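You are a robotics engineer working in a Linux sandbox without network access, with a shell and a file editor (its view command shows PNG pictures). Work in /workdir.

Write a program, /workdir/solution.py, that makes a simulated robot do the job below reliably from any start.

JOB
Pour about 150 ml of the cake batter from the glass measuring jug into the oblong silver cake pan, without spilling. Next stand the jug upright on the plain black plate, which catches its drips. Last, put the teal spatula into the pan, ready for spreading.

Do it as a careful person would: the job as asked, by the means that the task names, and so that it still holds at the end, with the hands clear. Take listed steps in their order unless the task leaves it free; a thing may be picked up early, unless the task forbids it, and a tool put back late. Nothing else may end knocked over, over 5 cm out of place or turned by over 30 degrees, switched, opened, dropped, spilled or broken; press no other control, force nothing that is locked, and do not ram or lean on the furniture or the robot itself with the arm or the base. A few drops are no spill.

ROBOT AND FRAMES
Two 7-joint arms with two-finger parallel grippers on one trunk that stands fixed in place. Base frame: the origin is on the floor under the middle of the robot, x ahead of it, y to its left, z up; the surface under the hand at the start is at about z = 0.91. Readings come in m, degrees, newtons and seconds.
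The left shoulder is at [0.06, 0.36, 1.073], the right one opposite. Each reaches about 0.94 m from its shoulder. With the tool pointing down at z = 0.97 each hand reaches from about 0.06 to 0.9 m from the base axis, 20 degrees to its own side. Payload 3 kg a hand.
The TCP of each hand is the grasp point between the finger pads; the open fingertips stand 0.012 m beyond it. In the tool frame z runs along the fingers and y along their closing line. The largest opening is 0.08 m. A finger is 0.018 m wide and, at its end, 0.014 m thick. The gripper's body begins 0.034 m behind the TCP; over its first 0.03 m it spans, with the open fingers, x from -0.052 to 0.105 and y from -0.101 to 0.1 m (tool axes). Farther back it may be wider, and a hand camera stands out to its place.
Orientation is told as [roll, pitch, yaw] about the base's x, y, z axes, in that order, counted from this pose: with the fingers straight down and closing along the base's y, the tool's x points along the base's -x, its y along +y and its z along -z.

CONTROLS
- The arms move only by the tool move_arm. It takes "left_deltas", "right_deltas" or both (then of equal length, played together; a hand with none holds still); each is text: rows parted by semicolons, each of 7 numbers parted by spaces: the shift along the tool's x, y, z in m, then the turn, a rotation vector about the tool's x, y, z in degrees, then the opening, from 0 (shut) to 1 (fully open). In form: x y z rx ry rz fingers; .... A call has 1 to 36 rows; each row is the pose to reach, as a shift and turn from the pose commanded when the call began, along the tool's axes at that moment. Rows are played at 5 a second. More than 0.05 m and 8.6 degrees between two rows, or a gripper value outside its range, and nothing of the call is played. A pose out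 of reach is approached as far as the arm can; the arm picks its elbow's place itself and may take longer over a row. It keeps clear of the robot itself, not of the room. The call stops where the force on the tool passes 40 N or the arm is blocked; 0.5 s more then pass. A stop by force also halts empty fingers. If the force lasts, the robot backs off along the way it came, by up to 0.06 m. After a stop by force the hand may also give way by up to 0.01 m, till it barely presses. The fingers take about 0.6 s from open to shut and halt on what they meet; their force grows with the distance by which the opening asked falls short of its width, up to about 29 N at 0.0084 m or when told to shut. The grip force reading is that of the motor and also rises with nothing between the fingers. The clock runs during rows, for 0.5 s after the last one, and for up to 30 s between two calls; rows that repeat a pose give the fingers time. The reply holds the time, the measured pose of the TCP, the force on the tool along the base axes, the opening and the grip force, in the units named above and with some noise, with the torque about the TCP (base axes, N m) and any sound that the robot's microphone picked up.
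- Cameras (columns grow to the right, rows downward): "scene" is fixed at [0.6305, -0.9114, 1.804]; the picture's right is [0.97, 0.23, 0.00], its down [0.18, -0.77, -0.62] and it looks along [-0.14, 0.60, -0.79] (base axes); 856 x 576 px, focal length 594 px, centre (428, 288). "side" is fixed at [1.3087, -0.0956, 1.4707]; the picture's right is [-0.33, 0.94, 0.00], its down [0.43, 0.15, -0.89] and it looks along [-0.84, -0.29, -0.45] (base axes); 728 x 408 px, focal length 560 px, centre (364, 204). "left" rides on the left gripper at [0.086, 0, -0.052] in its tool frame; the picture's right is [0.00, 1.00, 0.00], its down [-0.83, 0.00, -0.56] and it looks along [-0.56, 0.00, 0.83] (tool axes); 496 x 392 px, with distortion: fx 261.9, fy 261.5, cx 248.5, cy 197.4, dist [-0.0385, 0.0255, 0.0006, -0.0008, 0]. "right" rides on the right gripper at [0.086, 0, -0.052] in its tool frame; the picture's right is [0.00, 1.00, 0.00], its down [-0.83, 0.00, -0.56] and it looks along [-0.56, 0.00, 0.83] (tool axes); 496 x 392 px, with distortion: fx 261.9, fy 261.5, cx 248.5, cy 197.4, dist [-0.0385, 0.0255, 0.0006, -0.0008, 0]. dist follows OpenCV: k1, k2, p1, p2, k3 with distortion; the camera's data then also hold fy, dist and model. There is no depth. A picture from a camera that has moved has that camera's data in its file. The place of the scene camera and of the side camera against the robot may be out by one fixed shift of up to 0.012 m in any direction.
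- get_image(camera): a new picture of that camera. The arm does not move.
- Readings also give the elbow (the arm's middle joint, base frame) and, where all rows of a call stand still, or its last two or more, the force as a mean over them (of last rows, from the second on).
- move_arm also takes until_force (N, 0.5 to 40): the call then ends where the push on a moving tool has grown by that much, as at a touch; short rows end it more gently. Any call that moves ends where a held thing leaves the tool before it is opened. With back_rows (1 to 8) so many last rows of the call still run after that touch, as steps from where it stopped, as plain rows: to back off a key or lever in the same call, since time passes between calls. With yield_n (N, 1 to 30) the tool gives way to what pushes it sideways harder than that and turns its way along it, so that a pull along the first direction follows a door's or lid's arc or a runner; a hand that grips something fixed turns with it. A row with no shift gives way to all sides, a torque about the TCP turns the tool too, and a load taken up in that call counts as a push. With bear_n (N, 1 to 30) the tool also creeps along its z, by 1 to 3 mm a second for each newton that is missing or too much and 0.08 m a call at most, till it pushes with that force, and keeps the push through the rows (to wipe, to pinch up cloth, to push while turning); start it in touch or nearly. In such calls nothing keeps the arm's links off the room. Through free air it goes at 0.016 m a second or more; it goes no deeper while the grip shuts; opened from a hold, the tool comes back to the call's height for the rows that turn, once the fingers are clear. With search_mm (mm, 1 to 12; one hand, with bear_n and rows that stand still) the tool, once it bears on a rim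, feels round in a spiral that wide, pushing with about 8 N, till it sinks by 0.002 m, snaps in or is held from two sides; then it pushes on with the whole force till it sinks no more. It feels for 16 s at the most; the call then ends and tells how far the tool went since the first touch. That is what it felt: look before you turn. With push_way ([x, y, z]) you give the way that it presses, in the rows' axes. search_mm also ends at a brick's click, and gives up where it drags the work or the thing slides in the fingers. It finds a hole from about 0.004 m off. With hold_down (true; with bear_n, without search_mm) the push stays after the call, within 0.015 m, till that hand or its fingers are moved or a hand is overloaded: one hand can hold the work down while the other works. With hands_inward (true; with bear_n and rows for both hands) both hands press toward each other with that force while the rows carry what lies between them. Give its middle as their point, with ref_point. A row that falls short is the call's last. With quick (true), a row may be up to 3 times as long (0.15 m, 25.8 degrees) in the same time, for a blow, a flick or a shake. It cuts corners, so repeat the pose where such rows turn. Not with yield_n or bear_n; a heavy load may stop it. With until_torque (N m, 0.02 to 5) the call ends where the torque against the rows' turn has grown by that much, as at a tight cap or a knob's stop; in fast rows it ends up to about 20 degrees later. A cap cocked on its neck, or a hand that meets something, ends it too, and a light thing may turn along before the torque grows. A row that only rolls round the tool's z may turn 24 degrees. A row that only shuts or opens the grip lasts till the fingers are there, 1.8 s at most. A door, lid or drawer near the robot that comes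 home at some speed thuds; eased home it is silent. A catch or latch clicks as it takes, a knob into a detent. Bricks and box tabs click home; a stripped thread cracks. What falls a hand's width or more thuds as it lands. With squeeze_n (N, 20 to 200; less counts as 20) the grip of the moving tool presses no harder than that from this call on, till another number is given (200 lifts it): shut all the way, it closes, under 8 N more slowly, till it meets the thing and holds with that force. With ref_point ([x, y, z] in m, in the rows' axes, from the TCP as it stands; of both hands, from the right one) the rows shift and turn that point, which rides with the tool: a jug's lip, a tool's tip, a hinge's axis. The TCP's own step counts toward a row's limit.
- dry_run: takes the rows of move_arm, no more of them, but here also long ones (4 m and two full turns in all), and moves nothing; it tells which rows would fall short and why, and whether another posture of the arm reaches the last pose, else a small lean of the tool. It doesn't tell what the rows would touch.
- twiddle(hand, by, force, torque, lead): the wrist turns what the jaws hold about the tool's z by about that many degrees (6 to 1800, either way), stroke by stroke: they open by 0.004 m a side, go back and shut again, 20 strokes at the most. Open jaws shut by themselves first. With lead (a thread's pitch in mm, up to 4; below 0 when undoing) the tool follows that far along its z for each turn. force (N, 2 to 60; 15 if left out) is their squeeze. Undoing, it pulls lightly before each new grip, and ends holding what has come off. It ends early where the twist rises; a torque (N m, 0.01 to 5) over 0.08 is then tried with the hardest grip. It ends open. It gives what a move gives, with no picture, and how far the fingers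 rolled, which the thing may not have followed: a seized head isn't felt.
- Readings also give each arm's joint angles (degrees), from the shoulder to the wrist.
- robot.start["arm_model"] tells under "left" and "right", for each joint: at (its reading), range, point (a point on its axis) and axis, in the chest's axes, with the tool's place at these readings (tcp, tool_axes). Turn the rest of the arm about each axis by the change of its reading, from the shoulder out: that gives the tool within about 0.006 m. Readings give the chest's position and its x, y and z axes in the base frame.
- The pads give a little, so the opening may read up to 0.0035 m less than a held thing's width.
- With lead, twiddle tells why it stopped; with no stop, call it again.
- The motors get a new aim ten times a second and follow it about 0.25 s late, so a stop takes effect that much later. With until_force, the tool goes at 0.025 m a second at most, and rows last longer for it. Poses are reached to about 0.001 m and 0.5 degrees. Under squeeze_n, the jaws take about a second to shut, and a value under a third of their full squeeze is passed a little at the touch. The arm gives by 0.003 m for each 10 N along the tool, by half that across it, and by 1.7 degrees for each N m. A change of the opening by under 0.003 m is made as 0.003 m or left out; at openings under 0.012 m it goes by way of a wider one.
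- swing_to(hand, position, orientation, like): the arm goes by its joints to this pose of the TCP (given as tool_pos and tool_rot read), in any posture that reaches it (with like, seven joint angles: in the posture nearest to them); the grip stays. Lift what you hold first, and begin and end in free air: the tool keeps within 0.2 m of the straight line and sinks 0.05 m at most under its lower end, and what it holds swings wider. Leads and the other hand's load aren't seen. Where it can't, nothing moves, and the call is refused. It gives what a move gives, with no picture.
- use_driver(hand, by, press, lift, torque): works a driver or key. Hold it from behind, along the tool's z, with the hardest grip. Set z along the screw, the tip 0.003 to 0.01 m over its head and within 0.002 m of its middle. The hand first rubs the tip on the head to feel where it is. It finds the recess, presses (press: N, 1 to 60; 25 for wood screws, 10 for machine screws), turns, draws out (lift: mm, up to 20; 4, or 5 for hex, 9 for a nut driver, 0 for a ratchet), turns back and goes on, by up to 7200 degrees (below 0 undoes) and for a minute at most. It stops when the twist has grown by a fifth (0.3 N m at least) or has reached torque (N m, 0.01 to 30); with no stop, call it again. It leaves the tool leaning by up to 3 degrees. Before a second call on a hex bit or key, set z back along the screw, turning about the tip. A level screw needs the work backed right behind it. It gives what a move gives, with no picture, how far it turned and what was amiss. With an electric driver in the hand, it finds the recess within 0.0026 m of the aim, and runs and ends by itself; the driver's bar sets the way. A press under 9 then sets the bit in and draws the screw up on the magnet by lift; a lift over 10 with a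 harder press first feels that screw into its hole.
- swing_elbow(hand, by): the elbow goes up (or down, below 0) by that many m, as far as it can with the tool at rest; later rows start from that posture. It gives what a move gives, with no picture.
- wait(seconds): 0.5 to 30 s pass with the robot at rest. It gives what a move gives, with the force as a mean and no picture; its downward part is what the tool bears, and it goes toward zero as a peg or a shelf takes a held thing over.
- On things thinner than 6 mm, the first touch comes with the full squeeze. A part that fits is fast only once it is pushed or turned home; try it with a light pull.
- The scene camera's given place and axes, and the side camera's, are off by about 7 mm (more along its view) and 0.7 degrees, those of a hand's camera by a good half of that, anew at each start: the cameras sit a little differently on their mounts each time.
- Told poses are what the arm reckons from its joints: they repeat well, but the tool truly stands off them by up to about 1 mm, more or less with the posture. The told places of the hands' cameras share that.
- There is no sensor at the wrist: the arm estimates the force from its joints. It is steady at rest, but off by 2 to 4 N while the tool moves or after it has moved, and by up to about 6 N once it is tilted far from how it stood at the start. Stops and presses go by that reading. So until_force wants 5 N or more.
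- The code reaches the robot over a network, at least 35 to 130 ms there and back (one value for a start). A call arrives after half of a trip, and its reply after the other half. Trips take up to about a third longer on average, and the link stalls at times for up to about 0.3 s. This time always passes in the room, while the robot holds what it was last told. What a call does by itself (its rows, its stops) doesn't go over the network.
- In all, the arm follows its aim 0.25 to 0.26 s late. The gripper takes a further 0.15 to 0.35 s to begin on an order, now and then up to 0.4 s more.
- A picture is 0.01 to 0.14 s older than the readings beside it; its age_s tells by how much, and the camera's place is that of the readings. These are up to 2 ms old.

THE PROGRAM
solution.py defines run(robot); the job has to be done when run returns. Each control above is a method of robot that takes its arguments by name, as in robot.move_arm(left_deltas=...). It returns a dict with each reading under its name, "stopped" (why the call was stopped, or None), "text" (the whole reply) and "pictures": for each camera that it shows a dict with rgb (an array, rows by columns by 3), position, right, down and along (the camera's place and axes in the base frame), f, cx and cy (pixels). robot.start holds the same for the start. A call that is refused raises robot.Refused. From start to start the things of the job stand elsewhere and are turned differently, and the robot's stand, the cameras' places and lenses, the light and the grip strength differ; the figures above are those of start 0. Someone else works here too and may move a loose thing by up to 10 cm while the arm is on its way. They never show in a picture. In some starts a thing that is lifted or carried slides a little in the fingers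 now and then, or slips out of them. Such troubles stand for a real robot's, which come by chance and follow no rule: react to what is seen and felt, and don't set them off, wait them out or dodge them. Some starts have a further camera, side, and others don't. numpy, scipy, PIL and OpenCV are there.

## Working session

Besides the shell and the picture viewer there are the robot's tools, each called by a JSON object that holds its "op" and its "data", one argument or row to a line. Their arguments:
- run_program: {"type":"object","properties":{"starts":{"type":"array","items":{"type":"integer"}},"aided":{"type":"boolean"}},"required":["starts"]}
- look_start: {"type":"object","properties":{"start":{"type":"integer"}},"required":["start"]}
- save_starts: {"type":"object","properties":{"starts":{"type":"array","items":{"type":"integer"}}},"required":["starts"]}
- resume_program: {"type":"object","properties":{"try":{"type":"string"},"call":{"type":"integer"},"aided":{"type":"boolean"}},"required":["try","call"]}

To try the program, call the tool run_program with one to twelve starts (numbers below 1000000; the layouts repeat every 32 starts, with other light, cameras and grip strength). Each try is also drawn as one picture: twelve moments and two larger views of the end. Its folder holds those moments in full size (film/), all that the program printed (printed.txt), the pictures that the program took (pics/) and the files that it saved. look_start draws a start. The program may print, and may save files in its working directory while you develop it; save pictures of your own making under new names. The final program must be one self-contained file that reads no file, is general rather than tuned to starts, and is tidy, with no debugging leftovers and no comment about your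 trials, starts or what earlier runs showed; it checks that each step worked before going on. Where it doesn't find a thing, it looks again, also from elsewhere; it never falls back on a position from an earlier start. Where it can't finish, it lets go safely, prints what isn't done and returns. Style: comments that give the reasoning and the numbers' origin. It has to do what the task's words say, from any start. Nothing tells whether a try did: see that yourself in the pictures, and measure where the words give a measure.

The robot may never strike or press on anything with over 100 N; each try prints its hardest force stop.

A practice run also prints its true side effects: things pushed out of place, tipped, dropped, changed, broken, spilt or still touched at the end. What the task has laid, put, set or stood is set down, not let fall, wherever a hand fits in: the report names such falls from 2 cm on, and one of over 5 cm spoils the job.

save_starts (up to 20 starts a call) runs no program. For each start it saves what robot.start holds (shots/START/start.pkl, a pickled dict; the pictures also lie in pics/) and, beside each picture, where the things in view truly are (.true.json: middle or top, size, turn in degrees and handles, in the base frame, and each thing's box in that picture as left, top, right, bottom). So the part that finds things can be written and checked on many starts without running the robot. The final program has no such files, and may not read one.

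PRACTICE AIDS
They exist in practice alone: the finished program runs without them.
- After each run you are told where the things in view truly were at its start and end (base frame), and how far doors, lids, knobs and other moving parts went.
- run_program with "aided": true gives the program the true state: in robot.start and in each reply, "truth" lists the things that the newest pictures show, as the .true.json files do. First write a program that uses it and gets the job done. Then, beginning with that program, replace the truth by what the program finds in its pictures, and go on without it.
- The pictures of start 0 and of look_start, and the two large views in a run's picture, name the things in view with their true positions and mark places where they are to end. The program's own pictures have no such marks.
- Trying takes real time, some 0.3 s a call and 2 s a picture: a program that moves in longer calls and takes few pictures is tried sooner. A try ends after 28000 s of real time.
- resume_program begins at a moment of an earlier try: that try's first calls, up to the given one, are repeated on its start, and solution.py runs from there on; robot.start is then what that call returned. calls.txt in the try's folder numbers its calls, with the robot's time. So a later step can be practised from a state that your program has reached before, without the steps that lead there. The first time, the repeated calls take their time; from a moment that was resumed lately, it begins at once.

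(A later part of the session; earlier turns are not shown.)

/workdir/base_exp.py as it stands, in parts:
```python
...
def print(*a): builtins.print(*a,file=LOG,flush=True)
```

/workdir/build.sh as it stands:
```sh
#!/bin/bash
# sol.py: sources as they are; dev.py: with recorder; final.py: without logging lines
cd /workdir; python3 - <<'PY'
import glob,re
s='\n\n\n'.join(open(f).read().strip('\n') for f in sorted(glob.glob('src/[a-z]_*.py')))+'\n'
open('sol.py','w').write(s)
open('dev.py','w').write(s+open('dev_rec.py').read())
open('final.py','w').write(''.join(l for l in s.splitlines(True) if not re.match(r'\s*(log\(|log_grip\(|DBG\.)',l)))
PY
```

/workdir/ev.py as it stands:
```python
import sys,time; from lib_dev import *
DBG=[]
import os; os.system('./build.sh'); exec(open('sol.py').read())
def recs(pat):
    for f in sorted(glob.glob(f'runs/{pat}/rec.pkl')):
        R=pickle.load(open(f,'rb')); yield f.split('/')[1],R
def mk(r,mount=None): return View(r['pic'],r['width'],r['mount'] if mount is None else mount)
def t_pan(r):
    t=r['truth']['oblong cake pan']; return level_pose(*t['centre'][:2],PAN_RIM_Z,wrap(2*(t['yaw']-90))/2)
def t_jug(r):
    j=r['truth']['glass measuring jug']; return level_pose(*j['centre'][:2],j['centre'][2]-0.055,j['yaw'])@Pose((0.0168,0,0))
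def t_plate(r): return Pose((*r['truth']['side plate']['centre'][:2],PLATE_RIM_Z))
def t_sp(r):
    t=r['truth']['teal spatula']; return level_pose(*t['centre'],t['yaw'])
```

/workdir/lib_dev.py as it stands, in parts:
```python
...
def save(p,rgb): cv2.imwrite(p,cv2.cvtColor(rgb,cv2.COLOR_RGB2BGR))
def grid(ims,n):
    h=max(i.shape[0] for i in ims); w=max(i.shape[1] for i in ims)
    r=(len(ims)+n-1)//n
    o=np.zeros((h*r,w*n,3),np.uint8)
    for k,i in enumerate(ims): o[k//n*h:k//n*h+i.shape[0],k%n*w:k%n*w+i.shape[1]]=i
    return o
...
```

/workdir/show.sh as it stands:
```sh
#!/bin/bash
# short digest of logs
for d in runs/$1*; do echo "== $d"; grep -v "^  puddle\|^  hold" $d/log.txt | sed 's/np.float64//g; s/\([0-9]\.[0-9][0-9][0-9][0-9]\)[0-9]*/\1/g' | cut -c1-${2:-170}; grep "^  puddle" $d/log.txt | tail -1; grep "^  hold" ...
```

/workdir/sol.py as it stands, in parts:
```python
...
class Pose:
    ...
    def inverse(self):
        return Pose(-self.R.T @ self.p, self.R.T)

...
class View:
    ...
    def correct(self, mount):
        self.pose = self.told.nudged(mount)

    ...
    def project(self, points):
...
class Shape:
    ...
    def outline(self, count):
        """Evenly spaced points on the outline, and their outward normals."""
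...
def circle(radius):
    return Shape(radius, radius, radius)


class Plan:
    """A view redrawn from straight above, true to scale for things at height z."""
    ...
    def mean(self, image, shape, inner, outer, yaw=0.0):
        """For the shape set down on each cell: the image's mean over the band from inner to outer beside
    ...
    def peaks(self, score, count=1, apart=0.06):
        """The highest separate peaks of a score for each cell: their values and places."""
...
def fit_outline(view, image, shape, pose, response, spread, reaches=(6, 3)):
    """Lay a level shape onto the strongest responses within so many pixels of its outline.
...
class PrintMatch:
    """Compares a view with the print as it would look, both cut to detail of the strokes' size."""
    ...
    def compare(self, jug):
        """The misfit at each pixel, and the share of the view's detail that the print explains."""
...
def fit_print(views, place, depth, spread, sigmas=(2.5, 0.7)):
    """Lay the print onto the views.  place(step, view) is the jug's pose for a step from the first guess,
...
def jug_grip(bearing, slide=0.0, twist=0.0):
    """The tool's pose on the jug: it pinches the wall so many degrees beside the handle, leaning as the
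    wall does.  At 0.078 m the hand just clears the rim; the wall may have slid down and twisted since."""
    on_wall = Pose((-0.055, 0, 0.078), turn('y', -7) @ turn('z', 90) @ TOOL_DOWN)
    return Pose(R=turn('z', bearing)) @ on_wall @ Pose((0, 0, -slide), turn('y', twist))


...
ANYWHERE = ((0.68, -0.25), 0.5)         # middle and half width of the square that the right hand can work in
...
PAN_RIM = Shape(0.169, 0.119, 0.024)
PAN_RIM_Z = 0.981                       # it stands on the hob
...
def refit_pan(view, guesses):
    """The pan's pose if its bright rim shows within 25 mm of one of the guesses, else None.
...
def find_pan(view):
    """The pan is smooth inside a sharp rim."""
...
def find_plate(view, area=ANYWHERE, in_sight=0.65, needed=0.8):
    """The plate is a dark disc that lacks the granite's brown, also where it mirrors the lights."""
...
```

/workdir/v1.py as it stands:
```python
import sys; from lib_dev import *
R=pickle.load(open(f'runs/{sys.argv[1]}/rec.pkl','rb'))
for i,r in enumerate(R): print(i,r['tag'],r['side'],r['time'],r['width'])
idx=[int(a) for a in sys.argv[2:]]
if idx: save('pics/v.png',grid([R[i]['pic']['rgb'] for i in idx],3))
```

```bash
cd /workdir; cat > q2.py <<'E'
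from ev import *
T=[];F=[]
for pat in ('019*','02[0-9]*'):
  for name,R in recs(pat):
    n=0
    for i,r in enumerate(R):
        if r['side']!='right' or 'side plate' not in r['truth']: continue
        if not r['tag'].endswith('search'): continue
        n+=1
        if n>8: break
        v=mk(r); DBG.clear(); p=find_plate(v,ANYWHERE,2,2)
        t=t_plate(r)
        for d in DBG:
            e=np.linalg.norm((d[4]-t.p)[:2])
            (T if e<0.04 else F).append((d[0],d[1],d[2],e,name,i))
print(len(T),len(F))
for t in sorted(T): print('T %.2f %.2f %.2f %.3f %s %d'%t)
for t in sorted(F)[-15:]: print('F %.2f %.2f %.2f %.3f %s %d'%t)
E
time python3 q2.py
```

```text
74 190
T 0.30 0.00 0.00 0.028 019_start5 1
T 0.30 0.17 0.80 0.006 022_start5 0
T 0.31 0.17 0.65 0.006 022_start5 1
T 0.33 0.17 0.67 0.007 022_start5 3
T 0.34 0.00 0.00 0.025 019_start5 0
T 0.34 0.17 0.85 0.006 019_start5 2
T 0.42 0.19 1.00 0.002 023_start49 57
T 0.46 0.22 1.00 0.006 023_start46 0
T 0.46 0.22 1.00 0.007 023_start46 1
T 0.47 0.63 0.72 0.002 019_start7 49
T 0.47 0.22 1.00 0.006 023_start46 3
T 0.52 0.71 0.76 0.003 019_start0 53
T 0.53 0.71 0.75 0.003 019_start0 46
T 0.58 0.26 1.00 0.002 022_start18 0
T 0.59 0.17 0.81 0.005 019_start10 48
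T 0.59 0.26 0.97 0.002 022_start18 1
T 0.59 0.20 0.96 0.003 019_start10 0
T 0.60 0.57 0.76 0.003 019_start3 50
T 0.60 0.20 1.00 0.003 019_start10 1
T 0.63 0.50 0.73 0.003 019_start13 46
T 0.63 0.70 0.98 0.006 019_start7 0
T 0.65 0.70 0.98 0.006 019_start7 2
T 0.66 0.49 0.78 0.001 023_start48 51
T 0.67 0.38 0.80 0.001 022_start18 54
T 0.67 0.34 0.68 0.001 022_start18 51
T 0.67 0.47 0.74 0.001 019_start6 48
T 0.67 0.68 1.00 0.006 019_start7 1
T 0.67 0.42 0.78 0.004 023_start51 53
T 0.68 0.52 0.79 0.003 019_start1 47
T 0.68 0.37 0.75 0.001 023_start47 50
T 0.69 0.22 1.00 0.003 019_start10 2
T 0.71 0.61 0.71 0.021 023_start34 5
T 0.71 0.38 0.80 0.005 019_start12 47
T 0.73 0.70 0.88 0.001 023_start49 56
T 0.75 0.28 0.85 0.003 023_start46 50
T 0.76 0.72 0.88 0.004 023_start49 3
T 0.76 0.72 0.87 0.004 023_start49 1
T 0.76 0.68 0.88 0.001 023_start49 55
T 0.77 0.56 0.93 0.005 019_start13 1
T 0.77 0.56 0.94 0.005 019_start13 2
T 0.78 0.28 1.00 0.003 022_start18 3
T 0.78 0.57 0.93 0.005 019_start13 0
T 0.80 0.77 0.91 0.006 022_start5 2
T 0.81 0.83 0.99 0.002 019_start0 0
T 0.81 0.82 1.00 0.002 019_start0 2
T 0.81 0.82 0.97 0.002 019_start0 1
T 0.82 1.00 1.00 0.004 023_start47 2
T 0.84 0.81 0.99 0.003 022_start18 2
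T 0.86 0.54 0.83 0.010 023_start34 2
T 0.86 0.74 1.00 0.004 023_start46 2
T 0.86 0.41 1.00 0.007 023_start51 3
T 0.86 0.88 1.00 0.004 023_start48 2
T 0.86 0.55 0.83 0.010 023_start34 6
T 0.86 0.41 0.98 0.007 023_start51 1
T 0.86 0.46 0.96 0.007 019_start3 0
T 0.87 0.44 1.00 0.007 019_start3 1
T 0.87 0.46 1.00 0.007 019_start3 2
T 0.87 0.82 0.98 0.003 023_start51 2
T 0.88 0.40 0.96 0.007 023_start51 0
T 0.88 0.51 1.00 0.005 023_start48 0
T 0.88 0.49 0.97 0.005 023_start48 3
T 0.88 0.51 0.98 0.005 023_start48 1
T 0.89 0.42 1.00 0.002 019_start1 0
T 0.89 0.42 0.98 0.002 019_start1 1
T 0.89 0.42 1.00 0.001 019_start1 2
T 0.90 0.37 1.00 0.007 023_start47 0
T 0.90 0.37 1.00 0.007 023_start47 3
T 0.90 0.47 1.00 0.005 019_start6 0
T 0.90 0.37 1.00 0.007 023_start47 1
T 0.90 0.42 0.98 0.012 019_start12 1
T 0.90 0.46 1.00 0.005 019_start6 2
T 0.90 0.42 0.98 0.012 019_start12 2
T 0.90 0.46 1.00 0.005 019_start6 1
T 0.91 0.42 1.00 0.013 019_start12 0
F 0.48 0.30 0.36 0.583 022_start18 3
F 0.49 0.35 0.33 0.601 019_start10 1
F 0.49 0.33 0.33 0.584 022_start18 1
F 0.49 0.36 0.35 0.559 023_start51 3
F 0.49 0.34 0.37 0.600 019_start10 0
F 0.49 0.35 0.36 0.597 019_start10 2
F 0.49 0.37 0.16 0.637 019_start12 47
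F 0.49 0.36 0.37 0.558 023_start51 1
F 0.50 0.34 0.34 0.561 023_start51 0
F 0.50 0.35 0.29 0.541 023_start47 50
F 0.50 0.31 0.35 0.584 022_start18 0
F 0.51 0.36 0.37 0.600 019_start10 48
F 0.52 0.35 0.33 0.557 023_start51 53
F 0.52 0.31 0.30 0.588 022_start18 54
F 0.52 0.32 0.37 0.586 022_start18 51
real	0m17.012s
user	0m16.211s
sys	0m0.918s
```

```bash
cd /workdir; ./show.sh 023_start49 220; grep "^  hold" runs/023_start49/log.txt | cut -c1-150; python3 v1.py 023_start49 | awk '{printf "%s %s %s %s | ", $1,$2,$4,$5} END {print ""}' | cut -c1-6000 | sed 's/pour\/let_run[^|]*| //g' | tr '|' '\n' | tail -50
```

```text
== runs/023_start49
pan [err -1.8 2.6 yaw 0.0] plate [err -3.1 -2.2 yaw 0.0]
jug [err 0.2 1.2 yaw -0.7] match 0.60 V 261 misfit 0.14 [-0.4  2.2  0.1 -2.5  5.3 -2. ]
pre-grasp -34.0 126 [err 1.4 -0.0 yaw -0.9] match 0.58
closed on jug 0.0037 [ 0.5282 -0.4244  0.9881]
pinch [0.4261 0.0156 1.1612] match 0.53
left [ 0.4489 -0.0215  1.1686] [err -4.4 4.2 yaw 0.3] ((0.9), (0.8113))
  plate [err 2.6 -1.2 yaw 0.0] ['0.73 0.35 0.88']
short 0 0
  plate [err 13.3 -27.8 yaw 0.0] ['0.59 0.26 0.55']
  plate [err 2.8 -0.5 yaw 0.0] ['0.76 0.42 0.92']
short 0 0
  touch 18.4 [0.3, 0.5, -4.6]
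  touch 17.9 [-0.2, 1.0, -3.7]
TROUBLE 119.9 something is under the jug
  touch 18.0 [0.8, 2.2, -3.7]
set down jug [ 0.1  0.  18.9] 0.3 [1.1, 2.5, -5.9]
  plate [err 1.0 0.1 yaw 0.0] ['0.41 0.69 0.88']
jug [err -0.0 0.9 yaw -0.5] match 0.68 V 113 misfit 0.14 [ 0.   1.7  3.5 -2.8  3.2  1.3]
pre-grasp -34.0 126 [err 0.1 1.1 yaw -0.8] match 0.64
closed on jug 0.0037 [ 0.5269 -0.4218  0.9878]
pinch [ 0.8373  0.0017 -0.3422] match 0.79
  plate [err 1.1 -0.1 yaw 0.0] ['0.72 0.51 0.82']
short 0 0
  plate [err 2.3 -10.5 yaw 0.0] ['0.57 0.46 0.60']
  touch -0.3 [2.4, 1.1, -4.6]
set down jug [ 0.4 -0.5  0.3] 0.2 [1.5, 0.8, -5.9]
standing jug [err 1.3 0.4 yaw -1.0] match 0.77
  plate [err 0.6 0.3 yaw 0.0] ['0.53 1.00 0.71']
pan [err 0.2 0.9 yaw -0.1] right camera V 150.8
in pan? [err 2.0 5.0 yaw 0.0]
spatula [err -1.0 -1.0 yaw -1.0] [err 0.0 0.0 yaw -1.0] [0.57 0.98]
  pre-grasp [0.025 0.    0.007] [err 0.0 0.0 yaw -1.0] [0.61 0.96]
  touch 0.3 [0.7, 1.6, -0.5]
closed on spatula 0.013 [ 0.4239 -0.3402  0.9234]
pan under spatula [err 18.4 -0.1 yaw -0.5] ((0.2833), (0.775)) true-in-hand [  4.  -1. -10.] tilt 8 w 0.0128
pan under spatula [err 34.8 0.3 yaw -0.4] ((0.2666), (0.7567)) true-in-hand [  5.  -0. -10.] tilt 8 w 0.0128
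pan under spatula [err 40.0 0.9 yaw -0.3] ((0.3083), (0.7179)) true-in-hand [  5.  -1. -10.] tilt 8 w 0.0128
  touch 25.5 [1.8, 0.9, 0.9]
TROUBLE 244.0 something is under the spatula
  touch 5.3 [1.4, 0.7, -0.6]
  touch 3.9 [2.0, 1.0, -0.2]
set down spatula [0.5 0.3 5. ] 0.3 [1.3, 1.3, -1.2]
pan [err 0.5 0.7 yaw 0.1] right camera V 163.5
in pan? None
spatula [err -1.0 0.0 yaw 0.0] [err 0.0 1.0 yaw 0.0] [0.57 0.97]
  pre-grasp [0.025 0.    0.007] None [0.55 0.14]
TROUBLE 279.3 the spatula was moved
pan [err 0.2 0.7 yaw -0.0] right camera V 163.0
in pan? [err 2.0 4.0 yaw 0.0]
spatula [err -1.0 1.0 yaw -1.0] [err -1.0 1.0 yaw -1.0] [0.53 0.98]
  pre-grasp [0.025 0.    0.007] [err 0.0 0.0 yaw 0.0] [0.59 0.97]
  touch 0.3 [1.4, 0.5, 0.0]
closed on spatula 0.013 [ 0.4141 -0.3063  0.9233]
  STOP right 312.6 stopped in row 5 (right hand): the held thing left the tool; the commanded pose is now the measured one {} [ 0.5034 -0.2316  1.1184] 0.0 [0.0, 1.7, -1.6] []
TROUBLE 312.6 the spatula has slipped out of the fingers
pan [err 0.5 0.8 yaw -0.0] right camera V 162.9
in pan? [err -0.4 3.1 yaw 0.0]
spatula [err -1.4 -1.9 yaw 0.0] [err -0.4 1.1 yaw 0.0] [0.62 0.9 ]
  pre-grasp [-0.015  0.     0.007] [err -0.4 0.1 yaw 0.0] [0.68 0.89]
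  touch 5.4 [1.9, 0.9, -0.1]
  touch 5.5 [2.4, 0.2, -1.2]
closed on spatula 0.0123 [ 0.4908 -0.3266  0.9282]
  touch -0.2 [1.6, 0.6, -0.9]
set down spatula [ 0.1 -0.3  0.4] 0.3 [1.8, 0.7, -2.1]
spatula [err -0.4 -3.9 yaw 0.0] [err -0.4 1.1 yaw 0.0] [0.63 0.92]
  pre-grasp [0.025 0.    0.007] [err 0.6 -1.9 yaw 0.0] [0.66 0.94]
  touch 0.3 [1.2, 1.6, 0.1]
closed on spatula 0.013 [ 0.494  -0.3413  0.9234]
pan under spatula [err -6.4 -1.5 yaw -0.3] ((0.325), (0.9767)) true-in-hand [-2. -0.  2.] tilt 178 w 0.0130
  touch 0.1 [1.3, 1.0, 0.0]
set down spatula [ 0.3 -0.4  1.2] 0.1 [1.7, 0.7, -0.5]
pan [err 0.5 1.0 yaw -0.1] right camera V 194.6
in pan? [err 0.0 -0.2 yaw -1.0]
  puddle t 92.5 tilt 35.0 V 150.5 share 1.00 [-52.  20.] true-in-hand [  0.  -0. -17.] tilt 34 w 0.0037
0.70/-16.0 0.70/-15.9 0.74/-15.8 0.64/-15.9 0.73/-15.8 0.78/-15.8 0.80/-15.8 0.81/-15.8 0.80/-15.9 0.81/-15.8 0.79/-15.8 0.77/-15.9 0.78/-16.3 0.81/0.8 0.80/0.8 0.80/0.9 0.80/0.9 
  hold t 45.7 match 0.70 slide -16.0 bearing -32.8 twist -2.3 true-in-hand [  1.  -1. -17.] tilt 2 w 0.0037
  hold t 48.2 match 0.70 slide -15.9 bearing -33.1 twist -2.7 true-in-hand [  1.  -1. -17.] tilt 2 w 0.0037
  hold t 52.3 match 0.74 slide -15.8 bearing -33.2 twist -3.0 true-in-hand [ -0.  -0. -17.] tilt 3 w 0.0037
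  hold t 56.1 match 0.64 slide -15.9 bearing -33.3 twist -3.0 true-in-hand [ -0.  -1. -17.] tilt 3 w 0.0037
  hold t 99.0 match 0.73 slide -15.8 bearing -33.1 twist -2.6 true-in-hand [ -0.  -1. -17.] tilt 3 w 0.0037
  hold t 103.2 match 0.78 slide -15.8 bearing -33.0 twist -2.5 true-in-hand [  1.  -1. -17.] tilt 2 w 0.0037
  hold t 106.3 match 0.80 slide -15.8 bearing -32.9 twist -2.4 true-in-hand [ -0.  -2. -17.] tilt 3 w 0.0037
  hold t 109.2 match 0.81 slide -15.8 bearing -32.9 twist -2.4 true-in-hand [  0.  -1. -17.] tilt 3 w 0.0037
  hold t 112.0 match 0.80 slide -15.9 bearing -32.9 twist -2.3 true-in-hand [ -0.  -1. -18.] tilt 2 w 0.0037
  hold t 114.7 match 0.81 slide -15.8 bearing -32.9 twist -2.4 true-in-hand [ -0.  -1. -17.] tilt 2 w 0.0037
  hold t 121.9 match 0.79 slide -15.8 bearing -32.9 twist -2.4 true-in-hand [  0.  -2. -17.] tilt 2 w 0.0037
  hold t 126.3 match 0.77 slide -15.9 bearing -32.9 twist -2.3 true-in-hand [ -1.  -1. -18.] tilt 2 w 0.0037
  hold t 129.2 match 0.78 slide -16.3 bearing -33.0 twist -2.5 true-in-hand [  1.  -0. -17.] tilt 2 w 0.0037
  hold t 179.7 match 0.81 slide 0.8 bearing -34.0 twist 0.2 true-in-hand [-2. -0.  2.] tilt 1 w 0.0037
  hold t 182.7 match 0.80 slide 0.8 bearing -34.0 twist 0.1 true-in-hand [-2.  0.  1.] tilt 1 w 0.0037
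  hold t 186.7 match 0.80 slide 0.9 bearing -34.0 twist 0.2 true-in-hand [-2.  0.  1.] tilt 1 w 0.0037
  hold t 189.4 match 0.80 slide 0.9 bearing -34.0 twist 0.2 true-in-hand [-2.  0. -1.] tilt 1 w 0.0037
 48 stand_jug 109.2 0.0037 
 49 stand_jug/aim_at_plate/carry 112.0 0.0037 
 50 stand_jug/aim_at_plate 112.0 0.0037 
 51 stand_jug/aim_at_plate/carry 114.7 0.0037 
 52 recover/put_back/carry 121.9 0.0037 
 53 recover/put_back/carry 126.3 0.0037 
 54 recover/put_back/carry 129.2 0.0037 
 55 stand_jug/search 142.7 0.0 
 56 take_jug/measure_jug/search 144.8 0.0 
 57 take_jug/measure_jug/search 147.9 0.0 
 58 stand_jug/take_jug/measure_jug 151.6 0.0797 
 59 stand_jug/take_jug/measure_jug 154.7 0.0797 
 60 stand_jug/take_jug/measure_jug 157.7 0.0797 
 61 stand_jug/take_jug/measure_jug 160.8 0.0797 
 62 stand_jug/take_jug 170.9 0.0397 
 63 stand_jug/take_jug 177.5 0.0037 
 64 stand_jug/take_jug/carry 179.7 0.0037 
 65 stand_jug/take_jug/carry 182.7 0.0037 
 66 stand_jug/aim_at_plate/carry 186.7 0.0037 
 67 stand_jug/aim_at_plate 186.7 0.0037 
 68 stand_jug/aim_at_plate/carry 189.4 0.0037 
 69 stand_jug 189.4 0.0037 
 70 stand_jug/jug_is_on_plate 204.3 0.0797 
 71 lay_spatula/spatula_is_in_pan 208.0 0.0797 
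 72 take_spatula/grip_spatula/search 211.8 0.0 
 73 take_spatula/grip_spatula/search 216.0 0.0 
 74 lay_spatula/take_spatula/grip_spatula 219.9 0.0301 
 75 lay_spatula/take_spatula/grip_spatula 223.5 0.0301 
 76 lay_spatula 236.8 0.0128 
 77 lay_spatula 238.0 0.0128 
 78 lay_spatula 239.1 0.0128 
 79 lay_spatula/spatula_is_in_pan 265.2 0.0797 
 80 lay_spatula/spatula_is_in_pan/search 267.7 0.0 
 81 take_spatula/grip_spatula/search 271.7 0.0 
 82 lay_spatula/take_spatula/grip_spatula 275.6 0.0301 
 83 lay_spatula/take_spatula/grip_spatula 279.3 0.0301 
 84 lay_spatula/spatula_is_in_pan 288.9 0.08 
 85 take_spatula/grip_spatula/search 292.7 0.0 
 86 lay_spatula/take_spatula/grip_spatula 297.2 0.0301 
 87 lay_spatula/take_spatula/grip_spatula 300.9 0.0301 
 88 lay_spatula/spatula_is_in_pan 320.5 0.08 
 89 take_spatula/grip_spatula/search 323.4 0.0 
 90 lay_spatula/take_spatula/grip_spatula 328.4 0.0301 
 91 lay_spatula/take_spatula/grip_spatula 332.0 0.0301 
 92 take_spatula/grip_spatula/search 354.5 0.0 
 93 lay_spatula/take_spatula/grip_spatula 359.4 0.0301 
 94 lay_spatula/take_spatula/grip_spatula 363.1 0.0301 
 95 lay_spatula 376.1 0.013 
 96 lay_spatula/spatula_is_in_pan 390.1 0.08 
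 
```

```bash
cd /workdir; python3 v1.py 023_start49 75 76 83 95 79 96 >/dev/null
```

```text
(no output)
```

View /workdir/pics/v.png

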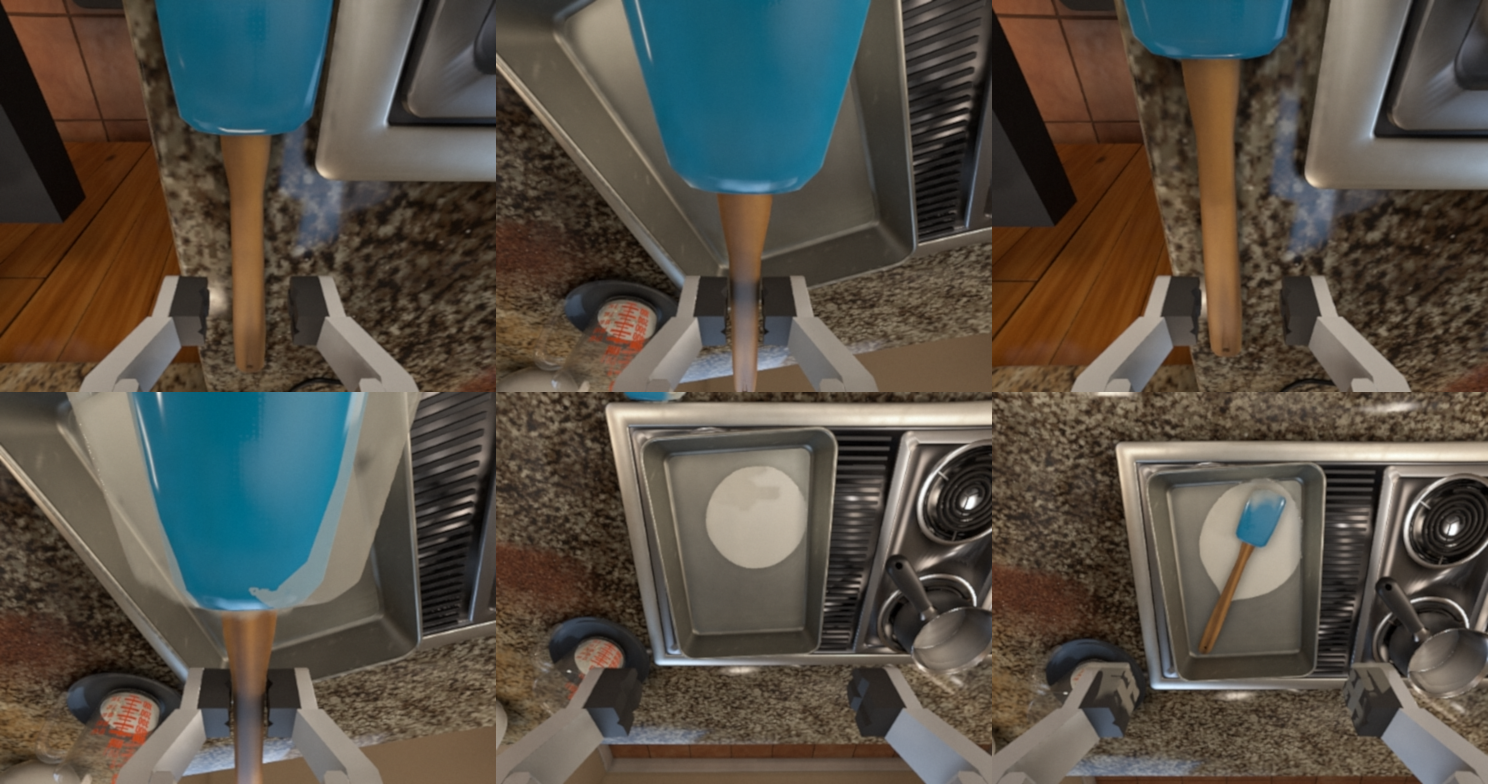

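```bash
cd /workdir; cat > q3.py <<'E'
from ev import *
for pat in ('019*','02[0-9]*'):
  for name,R in recs(pat):
    r=R[0]; v=mk(r); DBG.clear(); p=find_pan(v); t=t_pan(r)
    last=R[-1]['mount']; v.correct(last); q=find_pan(v)
    print(name, None if p is None else (1000*(p.p-t.p)).round(1), 'cal', None if q is None else (1000*(q.p-t.p)).round(1), ['%.2f/%.2f'%d for d in DBG[:10]][-1], (1000*last).round(1))
E
time python3 q3.py
```

```text
019_start0 [ 3.   4.  -0.2] cal [1.7 1.5 2.5] 0.94/0.88 [ 0.3 -0.  -4.4  2.8 -6.5  5.6]
019_start1 [ -0.5  -0.6 -11.8] cal [-1.1  1.6 -0.4] 0.76/0.97 [-2.2  0.2 -7.9 -0.2 11.  10.9]
019_start10 [ 0.5 -0.4 -2.8] cal [-1.3  1.4  2.4] 0.89/0.80 [ 1.4 -2.1 -5.4 -4.8  0.4 -2.8]
019_start12 [-7.6  2.2 -2.6] cal [1.7 1.2 3. ] 0.83/0.94 [ 2.4  5.2 -4.2 -8.2 -6.9  9. ]
019_start13 [-2.5 -1.4  5. ] cal [-1.5  0.3  6.1] 0.94/0.88 [-1.   3.3  1.1  1.7  6.5 -6.7]
019_start2 [ 1.4  1.5 -4.4] cal [ 0.5  1.6 -0.2] 0.88/0.91 [-1.  -0.7 -2.7 -0.2  3.8  3.6]
019_start3 [ 6.1 14.3 -9.4] cal [ 6.  10.  -9.1] 0.90/0.68 [-4.  -0.5 -1.2 -1.6 -1.3 -2.8]
019_start5 [ 2.2 -2.1 -5. ] cal [0.9 1.1 2.8] 0.94/0.79 [ 2.2  4.  -7.4  6.5  2.2 -1.5]
019_start6 [-2.4 -1.1  4.4] cal [-4.6  1.2  6.3] 1.00/0.83 [-0.7  0.1 -0.3  2.   7.5 -4.6]
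019_start7 [ 14.4   9.9 -11.2] cal [17.  10.3 -9.6] 0.93/0.66 [ 2.8  2.2 -3.  -1.5 -5.9  0.4]
020_start0 None cal None 0.72/0.65 [0. 0. 0. 0. 0. 0.]
020_start11 None cal None 0.81/0.65 [0. 0. 0. 0. 0. 0.]Traceback (most recent call last):
  File "/workdir/q3.py", line 4, in <module>
    r=R[0]; v=mk(r); DBG.clear(); p=find_pan(v); t=t_pan(r)
      ~^^^
IndexError: list index out of range

real	0m25.644s
user	0m24.512s
sys	0m1.292s
```

```bash
cd /workdir; sed -i "s/('019\*','02\[0-9\]\*')/('02[2-9]*',)/" q3.py; python3 q3.py; python3 - <<'E'
from ev import *
ims=[]
for pat in ('019_start3','019_start7','023_start51'):
  for name,R in recs(pat):
    r=R[0]; v=mk(r,R[-1]['mount']); q=find_pan(v); t=t_pan(r)
    im=cv2.resize(r['pic']['rgb'],None,fx=3,fy=3,interpolation=cv2.INTER_CUBIC)
    for pose,c in ((q,(255,0,0)),(t,(0,255,0))):
        for p in v.project(pose(PAN_RIM.outline(40)[0])): cv2.circle(im,tuple(((p+0.5)*3).astype(int)),2,c,-1)
    c=(v.project(t.p)*3).astype(int); im=np.pad(im,((400,400),(400,400),(0,0)))
    ims.append(im[c[1]+50:c[1]+750,c[0]+130:c[0]+670])
save('pics/v.png',np.hstack(ims))
E
```

```text
022_start18 [ 0.8  0.3 -8.3] cal [-0.4  1.5  2.1] 1.00/0.86 [-2.6 -1.4 -7.1 -0.8  9.3 11.1]
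022_start5 [ 2.  -2.4 -5. ] cal None 0.97/0.77 [ 2.9  3.9 -5.8  6.8  0.1  2.2]
023_start34 [ 6.6 -1.2  0.6] cal [ 6.6 -1.2  0.6] 0.90/0.74 [0. 0. 0. 0. 0. 0.]
023_start46 [-0.2  4.7  1.4] cal [-0.7  0.8 -1.8] 0.93/0.89 [-1.3 -0.9  0.2 -0.7 -7.1 -1.7]
023_start47 [-1.   2.1 -3.8] cal None 0.91/0.87 [ 0.8  0.8 -5.9 -4.  -2.9  2.3]
023_start48 [-0.6 -0.5 -0.6] cal [-1.5  2.9  1.6] 0.72/0.95 [ 0.2 -1.4 -0.5 -4.3  5.8 -6.4]
023_start49 None cal None 0.90/0.65 [ 0.   1.7  3.5 -2.8  3.2  1.3]
023_start51 [ 18.1   6.8 -13.5] cal [15.7  9.  -9.7] 0.90/0.67 [ 0.6 -0.5 -3.3 -0.1  3.1 -6.2]Traceback (most recent call last):
  File "<stdin>", line 8, in <module>
TypeError: 'NoneType' object is not callable
```

View /workdir/pics/v.png

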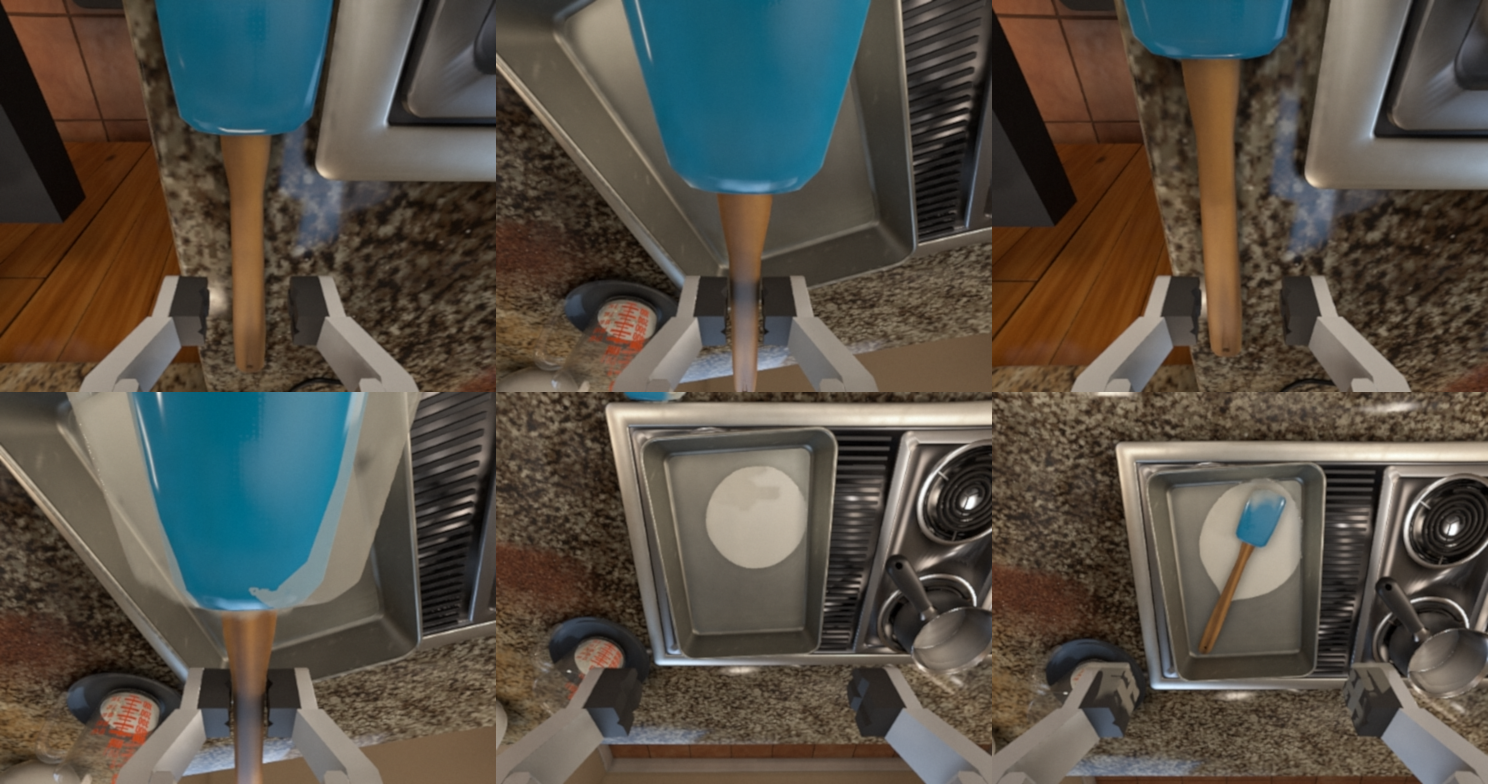

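```bash
cd /workdir; cat > q4.py <<'E'
from ev import *
ims=[]
for pat in ('019_start3','019_start7','023_start51','023_start49','023_start47','022_start5'):
  for name,R in recs(pat):
    r=R[0]; v=mk(r,R[-1]['mount']); q=find_pan(v); t=t_pan(r)
    im=cv2.resize(r['pic']['rgb'],None,fx=2.5,fy=2.5,interpolation=cv2.INTER_CUBIC)
    for pose,c in ((q,(255,0,0)),(t,(0,255,0))):
        if pose is None: continue
        for p in v.project(pose(PAN_RIM.outline(24)[0])): cv2.circle(im,tuple(((p+0.5)*2.5).astype(int)),2,c,-1)
    c=(v.project(t.p)*2.5).astype(int); im=np.pad(im,((400,400),(400,400),(0,0)))
    ims.append(im[c[1]+120:c[1]+680,c[0]+150:c[0]+650])
save('pics/v.png',grid(ims,3))
E
python3 q4.py
```

```text
(no output)
```

View /workdir/pics/v.png

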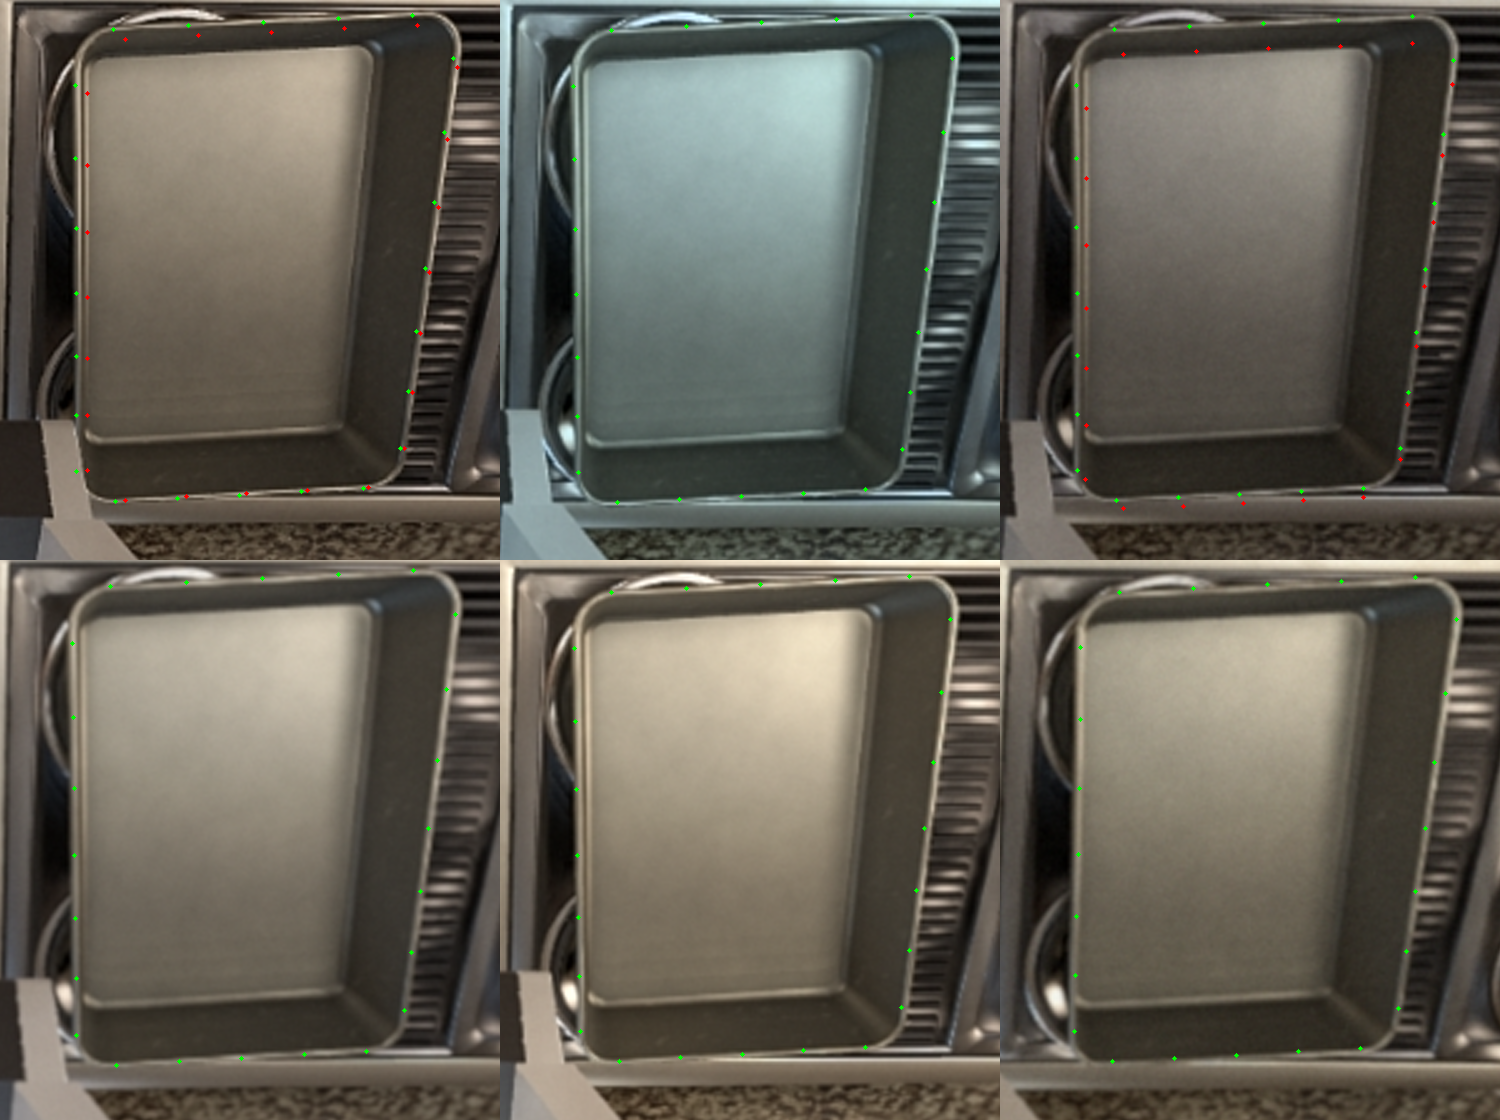

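```bash
cd /workdir; cat > q5.py <<'E'
from ev import *
for pat in ('019_start3','019_start7','023_start51','023_start49','023_start47','022_start5'):
  for name,R in recs(pat):
    r=R[0]; v=mk(r,R[-1]['mount']); t=t_pan(r)
    plan, found = Plan(v, *ANYWHERE, PAN_RIM_Z, 0.005), []
    for yaw in np.arange(-90, 90, 5.0):
        rim, share = plan.mean(v.edges, PAN_RIM, -0.004, 0.004, yaw)
        inside = plan.mean(v.edges, PAN_RIM, -0.06, -0.008, yaw)[0]
        score, place = plan.peaks(np.where(share > 0.7, rim - 2 * inside, -np.inf))[0]
        found.append((score, yaw, place))
    print(name, t.yaw, [(round(s,2),y,(1000*(p-t.p))[:2].round()) for s,y,p in sorted(found,reverse=True)[:3]])
    DBG.clear(); q=refit_pan(v,[t]); print('  from truth', None if q is None else (1000*(q.p-t.p)).round(1), ['%.2f'%d[1] for d in DBG])
    print('  outline only', [np.round(x,3) if not isinstance(x,Pose) else (1000*(x.p-t.p)).round(1) for x in fit_outline(v, v.light, PAN_RIM, t, ridge,(0.01, 0.01, 0.01, 0.05, 0), (4, 2))], [np.round(x,3) if not isinstance(x,Pose) else (1000*(x.p-t.p)).round(1) for x in fit_outline(v, v.light, PAN_RIM, t, ridge,(0.01, 0.01, 0.01, 0.05, 0), (2,1.5))])
E
python3 q5.py
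```

```text
019_start3 3.0000000000000004 [(0.27, np.float64(5.0), array([0., 7.])), (0.22, np.float64(0.0), array([0., 2.])), (0.17, np.float64(10.0), array([ 5., 12.]))]
  from truth [-0.8  2.2  0.6] ['0.94', '0.57', '0.62', '0.94']
  outline only [array([-0.8,  2.2,  0.6]), np.float64(0.0), np.float64(0.808), np.float64(0.948)] [array([-0.8,  2.2,  0.6]), np.float64(0.0), np.float64(0.808), np.float64(0.948)]
019_start7 3.0000000000000004 [(0.24, np.float64(5.0), array([0., 2.])), (0.23, np.float64(0.0), array([0., 2.])), (0.14, np.float64(10.0), array([10., 12.]))]
  from truth [0.8 1.3 1.2] ['0.87', '0.56', '0.62', '0.87']
  outline only [array([0.8, 1.3, 1.2]), np.float64(0.0), np.float64(0.833), np.float64(0.87)] [array([0.8, 1.3, 1.2]), np.float64(0.0), np.float64(0.842), np.float64(0.881)]
023_start51 3.0000000000000004 [(0.2, np.float64(5.0), array([0., 2.])), (0.16, np.float64(0.0), array([0., 2.])), (0.08, np.float64(10.0), array([ 5., 12.]))]
  from truth [ 0.   0.8 -0. ] ['0.88', '0.63', '0.64', '0.88']
  outline only [array([ 0.1,  0.8, -0. ]), np.float64(0.0), np.float64(0.817), np.float64(0.857)] [array([0.1, 0.8, 0. ]), np.float64(0.0), np.float64(0.817), np.float64(0.847)]
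023_start49 3.0000000000000004 [(0.27, np.float64(5.0), array([0., 2.])), (0.21, np.float64(0.0), array([0., 2.])), (0.12, np.float64(10.0), array([10.,  2.]))]
  from truth [ 0.5  1.  -0.2] ['0.86', '0.60', '0.65', '0.86']
  outline only [array([ 0.5,  1.1, -0.1]), np.float64(0.0), np.float64(0.8), np.float64(0.865)] [array([ 0.5,  1. , -0.1]), np.float64(0.0), np.float64(0.8), np.float64(0.865)]
023_start47 3.0000000000000004 [(0.25, np.float64(5.0), array([0., 2.])), (0.23, np.float64(0.0), array([0., 2.])), (0.13, np.float64(10.0), array([ 5., 12.]))]
  from truth [0.6 1.7 1.7] ['0.89', '0.57', '0.56', '0.89']
  outline only [array([0.6, 1.7, 1.6]), np.float64(0.0), np.float64(0.817), np.float64(0.888)] [array([0.6, 1.7, 1.6]), np.float64(0.0), np.float64(0.817), np.float64(0.878)]
022_start5 3.0000000000000004 [(0.25, np.float64(5.0), array([0., 2.])), (0.2, np.float64(0.0), array([ 0., -3.])), (0.1, np.float64(10.0), array([5., 7.]))]
  from truth [1.9 0.5 0.7] ['0.79', '0.54', '0.65', '0.79']
  outline only [array([1.9, 0.5, 0.7]), np.float64(0.0), np.float64(0.917), np.float64(0.791)] [array([1.9, 0.6, 0.6]), np.float64(0.0), np.float64(0.917), np.float64(0.782)]
```

```bash
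cd /workdir; grep -h "^left" runs/02[23]*/log.txt | sed 's/np.float64//g' | cut -c1-90; cat e8.py; python3 v1.py 023_start49 | sed -n 1,16p
```

```text
left [ 0.4235 -0.0401  1.1832] [err 7.4 -0.6 yaw -0.4] ((0.9), (0.8557692307692307))
left [0.4008 0.0602 1.1767] [err 1.2 -4.3 yaw -0.5] ((0.9583333333333334), (0.721739130434
left [ 0.451  -0.0198  1.173 ] [err -0.7 -4.7 yaw -0.4] ((0.9416666666666667), (0.80733944
left [ 0.4505 -0.0218  1.168 ] [err 2.8 -6.4 yaw -0.3] ((0.8833333333333333), (0.858490566
left [ 0.5008 -0.0745  1.1703] [err 3.0 -5.7 yaw -0.3] ((0.9333333333333333), (0.796296296
left [ 0.4489 -0.0215  1.1686] [err -4.4 4.2 yaw 0.3] ((0.9), (0.8113207547169812))
left [ 0.4916 -0.0317  1.1775] [err -1.1 -2.6 yaw -0.3] ((0.875), (0.8285714285714286))
left [ 0.5012 -0.0095  1.1895] [err -2.1 -2.0 yaw -0.2] ((0.9), (0.9038461538461539))
from ev import *
for name,R in recs('019*'):
    out=name[4:].ljust(8); seat=None
    for r in R:
        if 'grip' not in r: continue
        if seat is None: seat=np.array([34*np.sign(r['grip'][0]),0,0.])
        v=mk(r); s,m=follow_grip(v,seat,r['depth'])
        if m>0.4: seat=s
        held=Pose(*r['tool'])@jug_grip(34*np.sign(seat[0])).inverse(); t=r['truth']['glass measuring jug']
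        out+='|%.2f %3.0f %4.1f(%2.0f) %4.1f'%(m,s[0],s[1]*1000,-1000*(held.inverse()(t['centre'])[2]-0.055),s[2])
    print(out)
0 pour/search right 4.1 0.0
1 pour/search right 7.3 0.0
2 pour/search right 10.1 0.0
3 pour/search right 12.4 0.0
4 take_jug/measure_jug/search right 14.4 0.0
5 pour/take_jug/measure_jug right 17.7 0.08
6 pour/take_jug/measure_jug right 20.8 0.08
7 pour/take_jug/measure_jug right 23.7 0.08
8 pour/take_jug/measure_jug right 26.8 0.08
9 pour/take_jug right 37.3 0.04
10 pour/take_jug right 43.7 0.0037
11 pour/take_jug/carry right 45.7 0.0037
12 pour/take_jug/carry right 48.2 0.0037
13 pour/carry right 52.3 0.0037
14 pour/carry right 56.1 0.0037
15 pour left 62.0 0.08
```

```bash
cd /workdir; cat > q6.py <<'E'
from ev import *
# profile of the coarse score over slide, and the fine fit's match from several starts, in the baseline view
for pat in ('019*','02[2-9]*'):
  for name,R in recs(pat):
    ks=[i for i,r in enumerate(R) if 'grip' in r]
    if not ks: continue
    r=R[ks[0]-1]; g=R[ks[0]]
    if r['width']>0.01: continue
    v=mk(r); depth=g['depth']; seat=np.array([34*np.sign(g['grip'][0]),0,0.])
    place=lambda step,view: view.tool@jug_grip(*(seat+step)).inverse()
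    coarse=PrintMatch(v,place((0,0.008,0),v),depth,3.0)
    prof=[max(coarse.compare(place((roll,s,0),v))[1] for roll in (-2,2)) for s in np.arange(-0.003,0.025,0.003)]
    out=[]
    for s0 in (0,0.008,0.016):
        t0=time.time(); st,m=fit_print([v],lambda step,view: place(step+(0,s0,0),view),depth,(4,0.003,2),(2.5,))
        out.append('%.1f/%.2f'%(1000*(st[1]+s0),m))
    print(name,seat[0],' '.join('%.2f'%p for p in prof),'|',*out,'%.2fs'%(time.time()-t0))
E
python3 q6.py; python3 v1.py 023_start49 9 10 11 12 63 64 >/dev/null
```

```text
022_start18 -34.0 0.01 0.61 0.22 -0.00 -0.00 -0.00 0.02 0.24 0.07 -0.00 | 0.6/0.69 8.0/-0.00 18.1/0.34 0.54s
022_start5 34.0 0.16 0.40 0.18 0.01 0.02 0.05 0.02 -0.00 -0.01 -0.00 | -0.2/0.51 11.8/0.05 14.3/0.15 0.31s
023_start46 -34.0 -0.01 0.03 0.57 0.10 -0.01 -0.01 -0.01 0.06 0.27 0.01 | 3.2/0.73 8.0/-0.00 16.0/-0.00 0.08s
023_start47 -34.0 -0.00 0.63 0.27 -0.00 -0.00 -0.00 -0.00 0.25 0.08 -0.00 | 0.9/0.74 8.0/-0.00 18.2/0.39 0.35s
023_start48 -34.0 0.04 0.74 0.10 -0.00 -0.00 -0.00 0.09 0.35 0.01 -0.00 | 0.2/0.81 8.0/-0.00 17.2/0.42 0.46s
023_start49 -34.0 0.27 0.32 -0.00 -0.00 -0.00 -0.00 0.33 0.16 -0.00 -0.00 | -1.2/0.64 7.0/0.01 15.7/0.53 0.34s
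023_start51 -34.0 0.01 0.56 0.08 -0.00 -0.00 -0.00 0.08 0.31 -0.00 -0.00 | 0.3/0.77 9.3/0.02 17.1/0.49 0.42s
```

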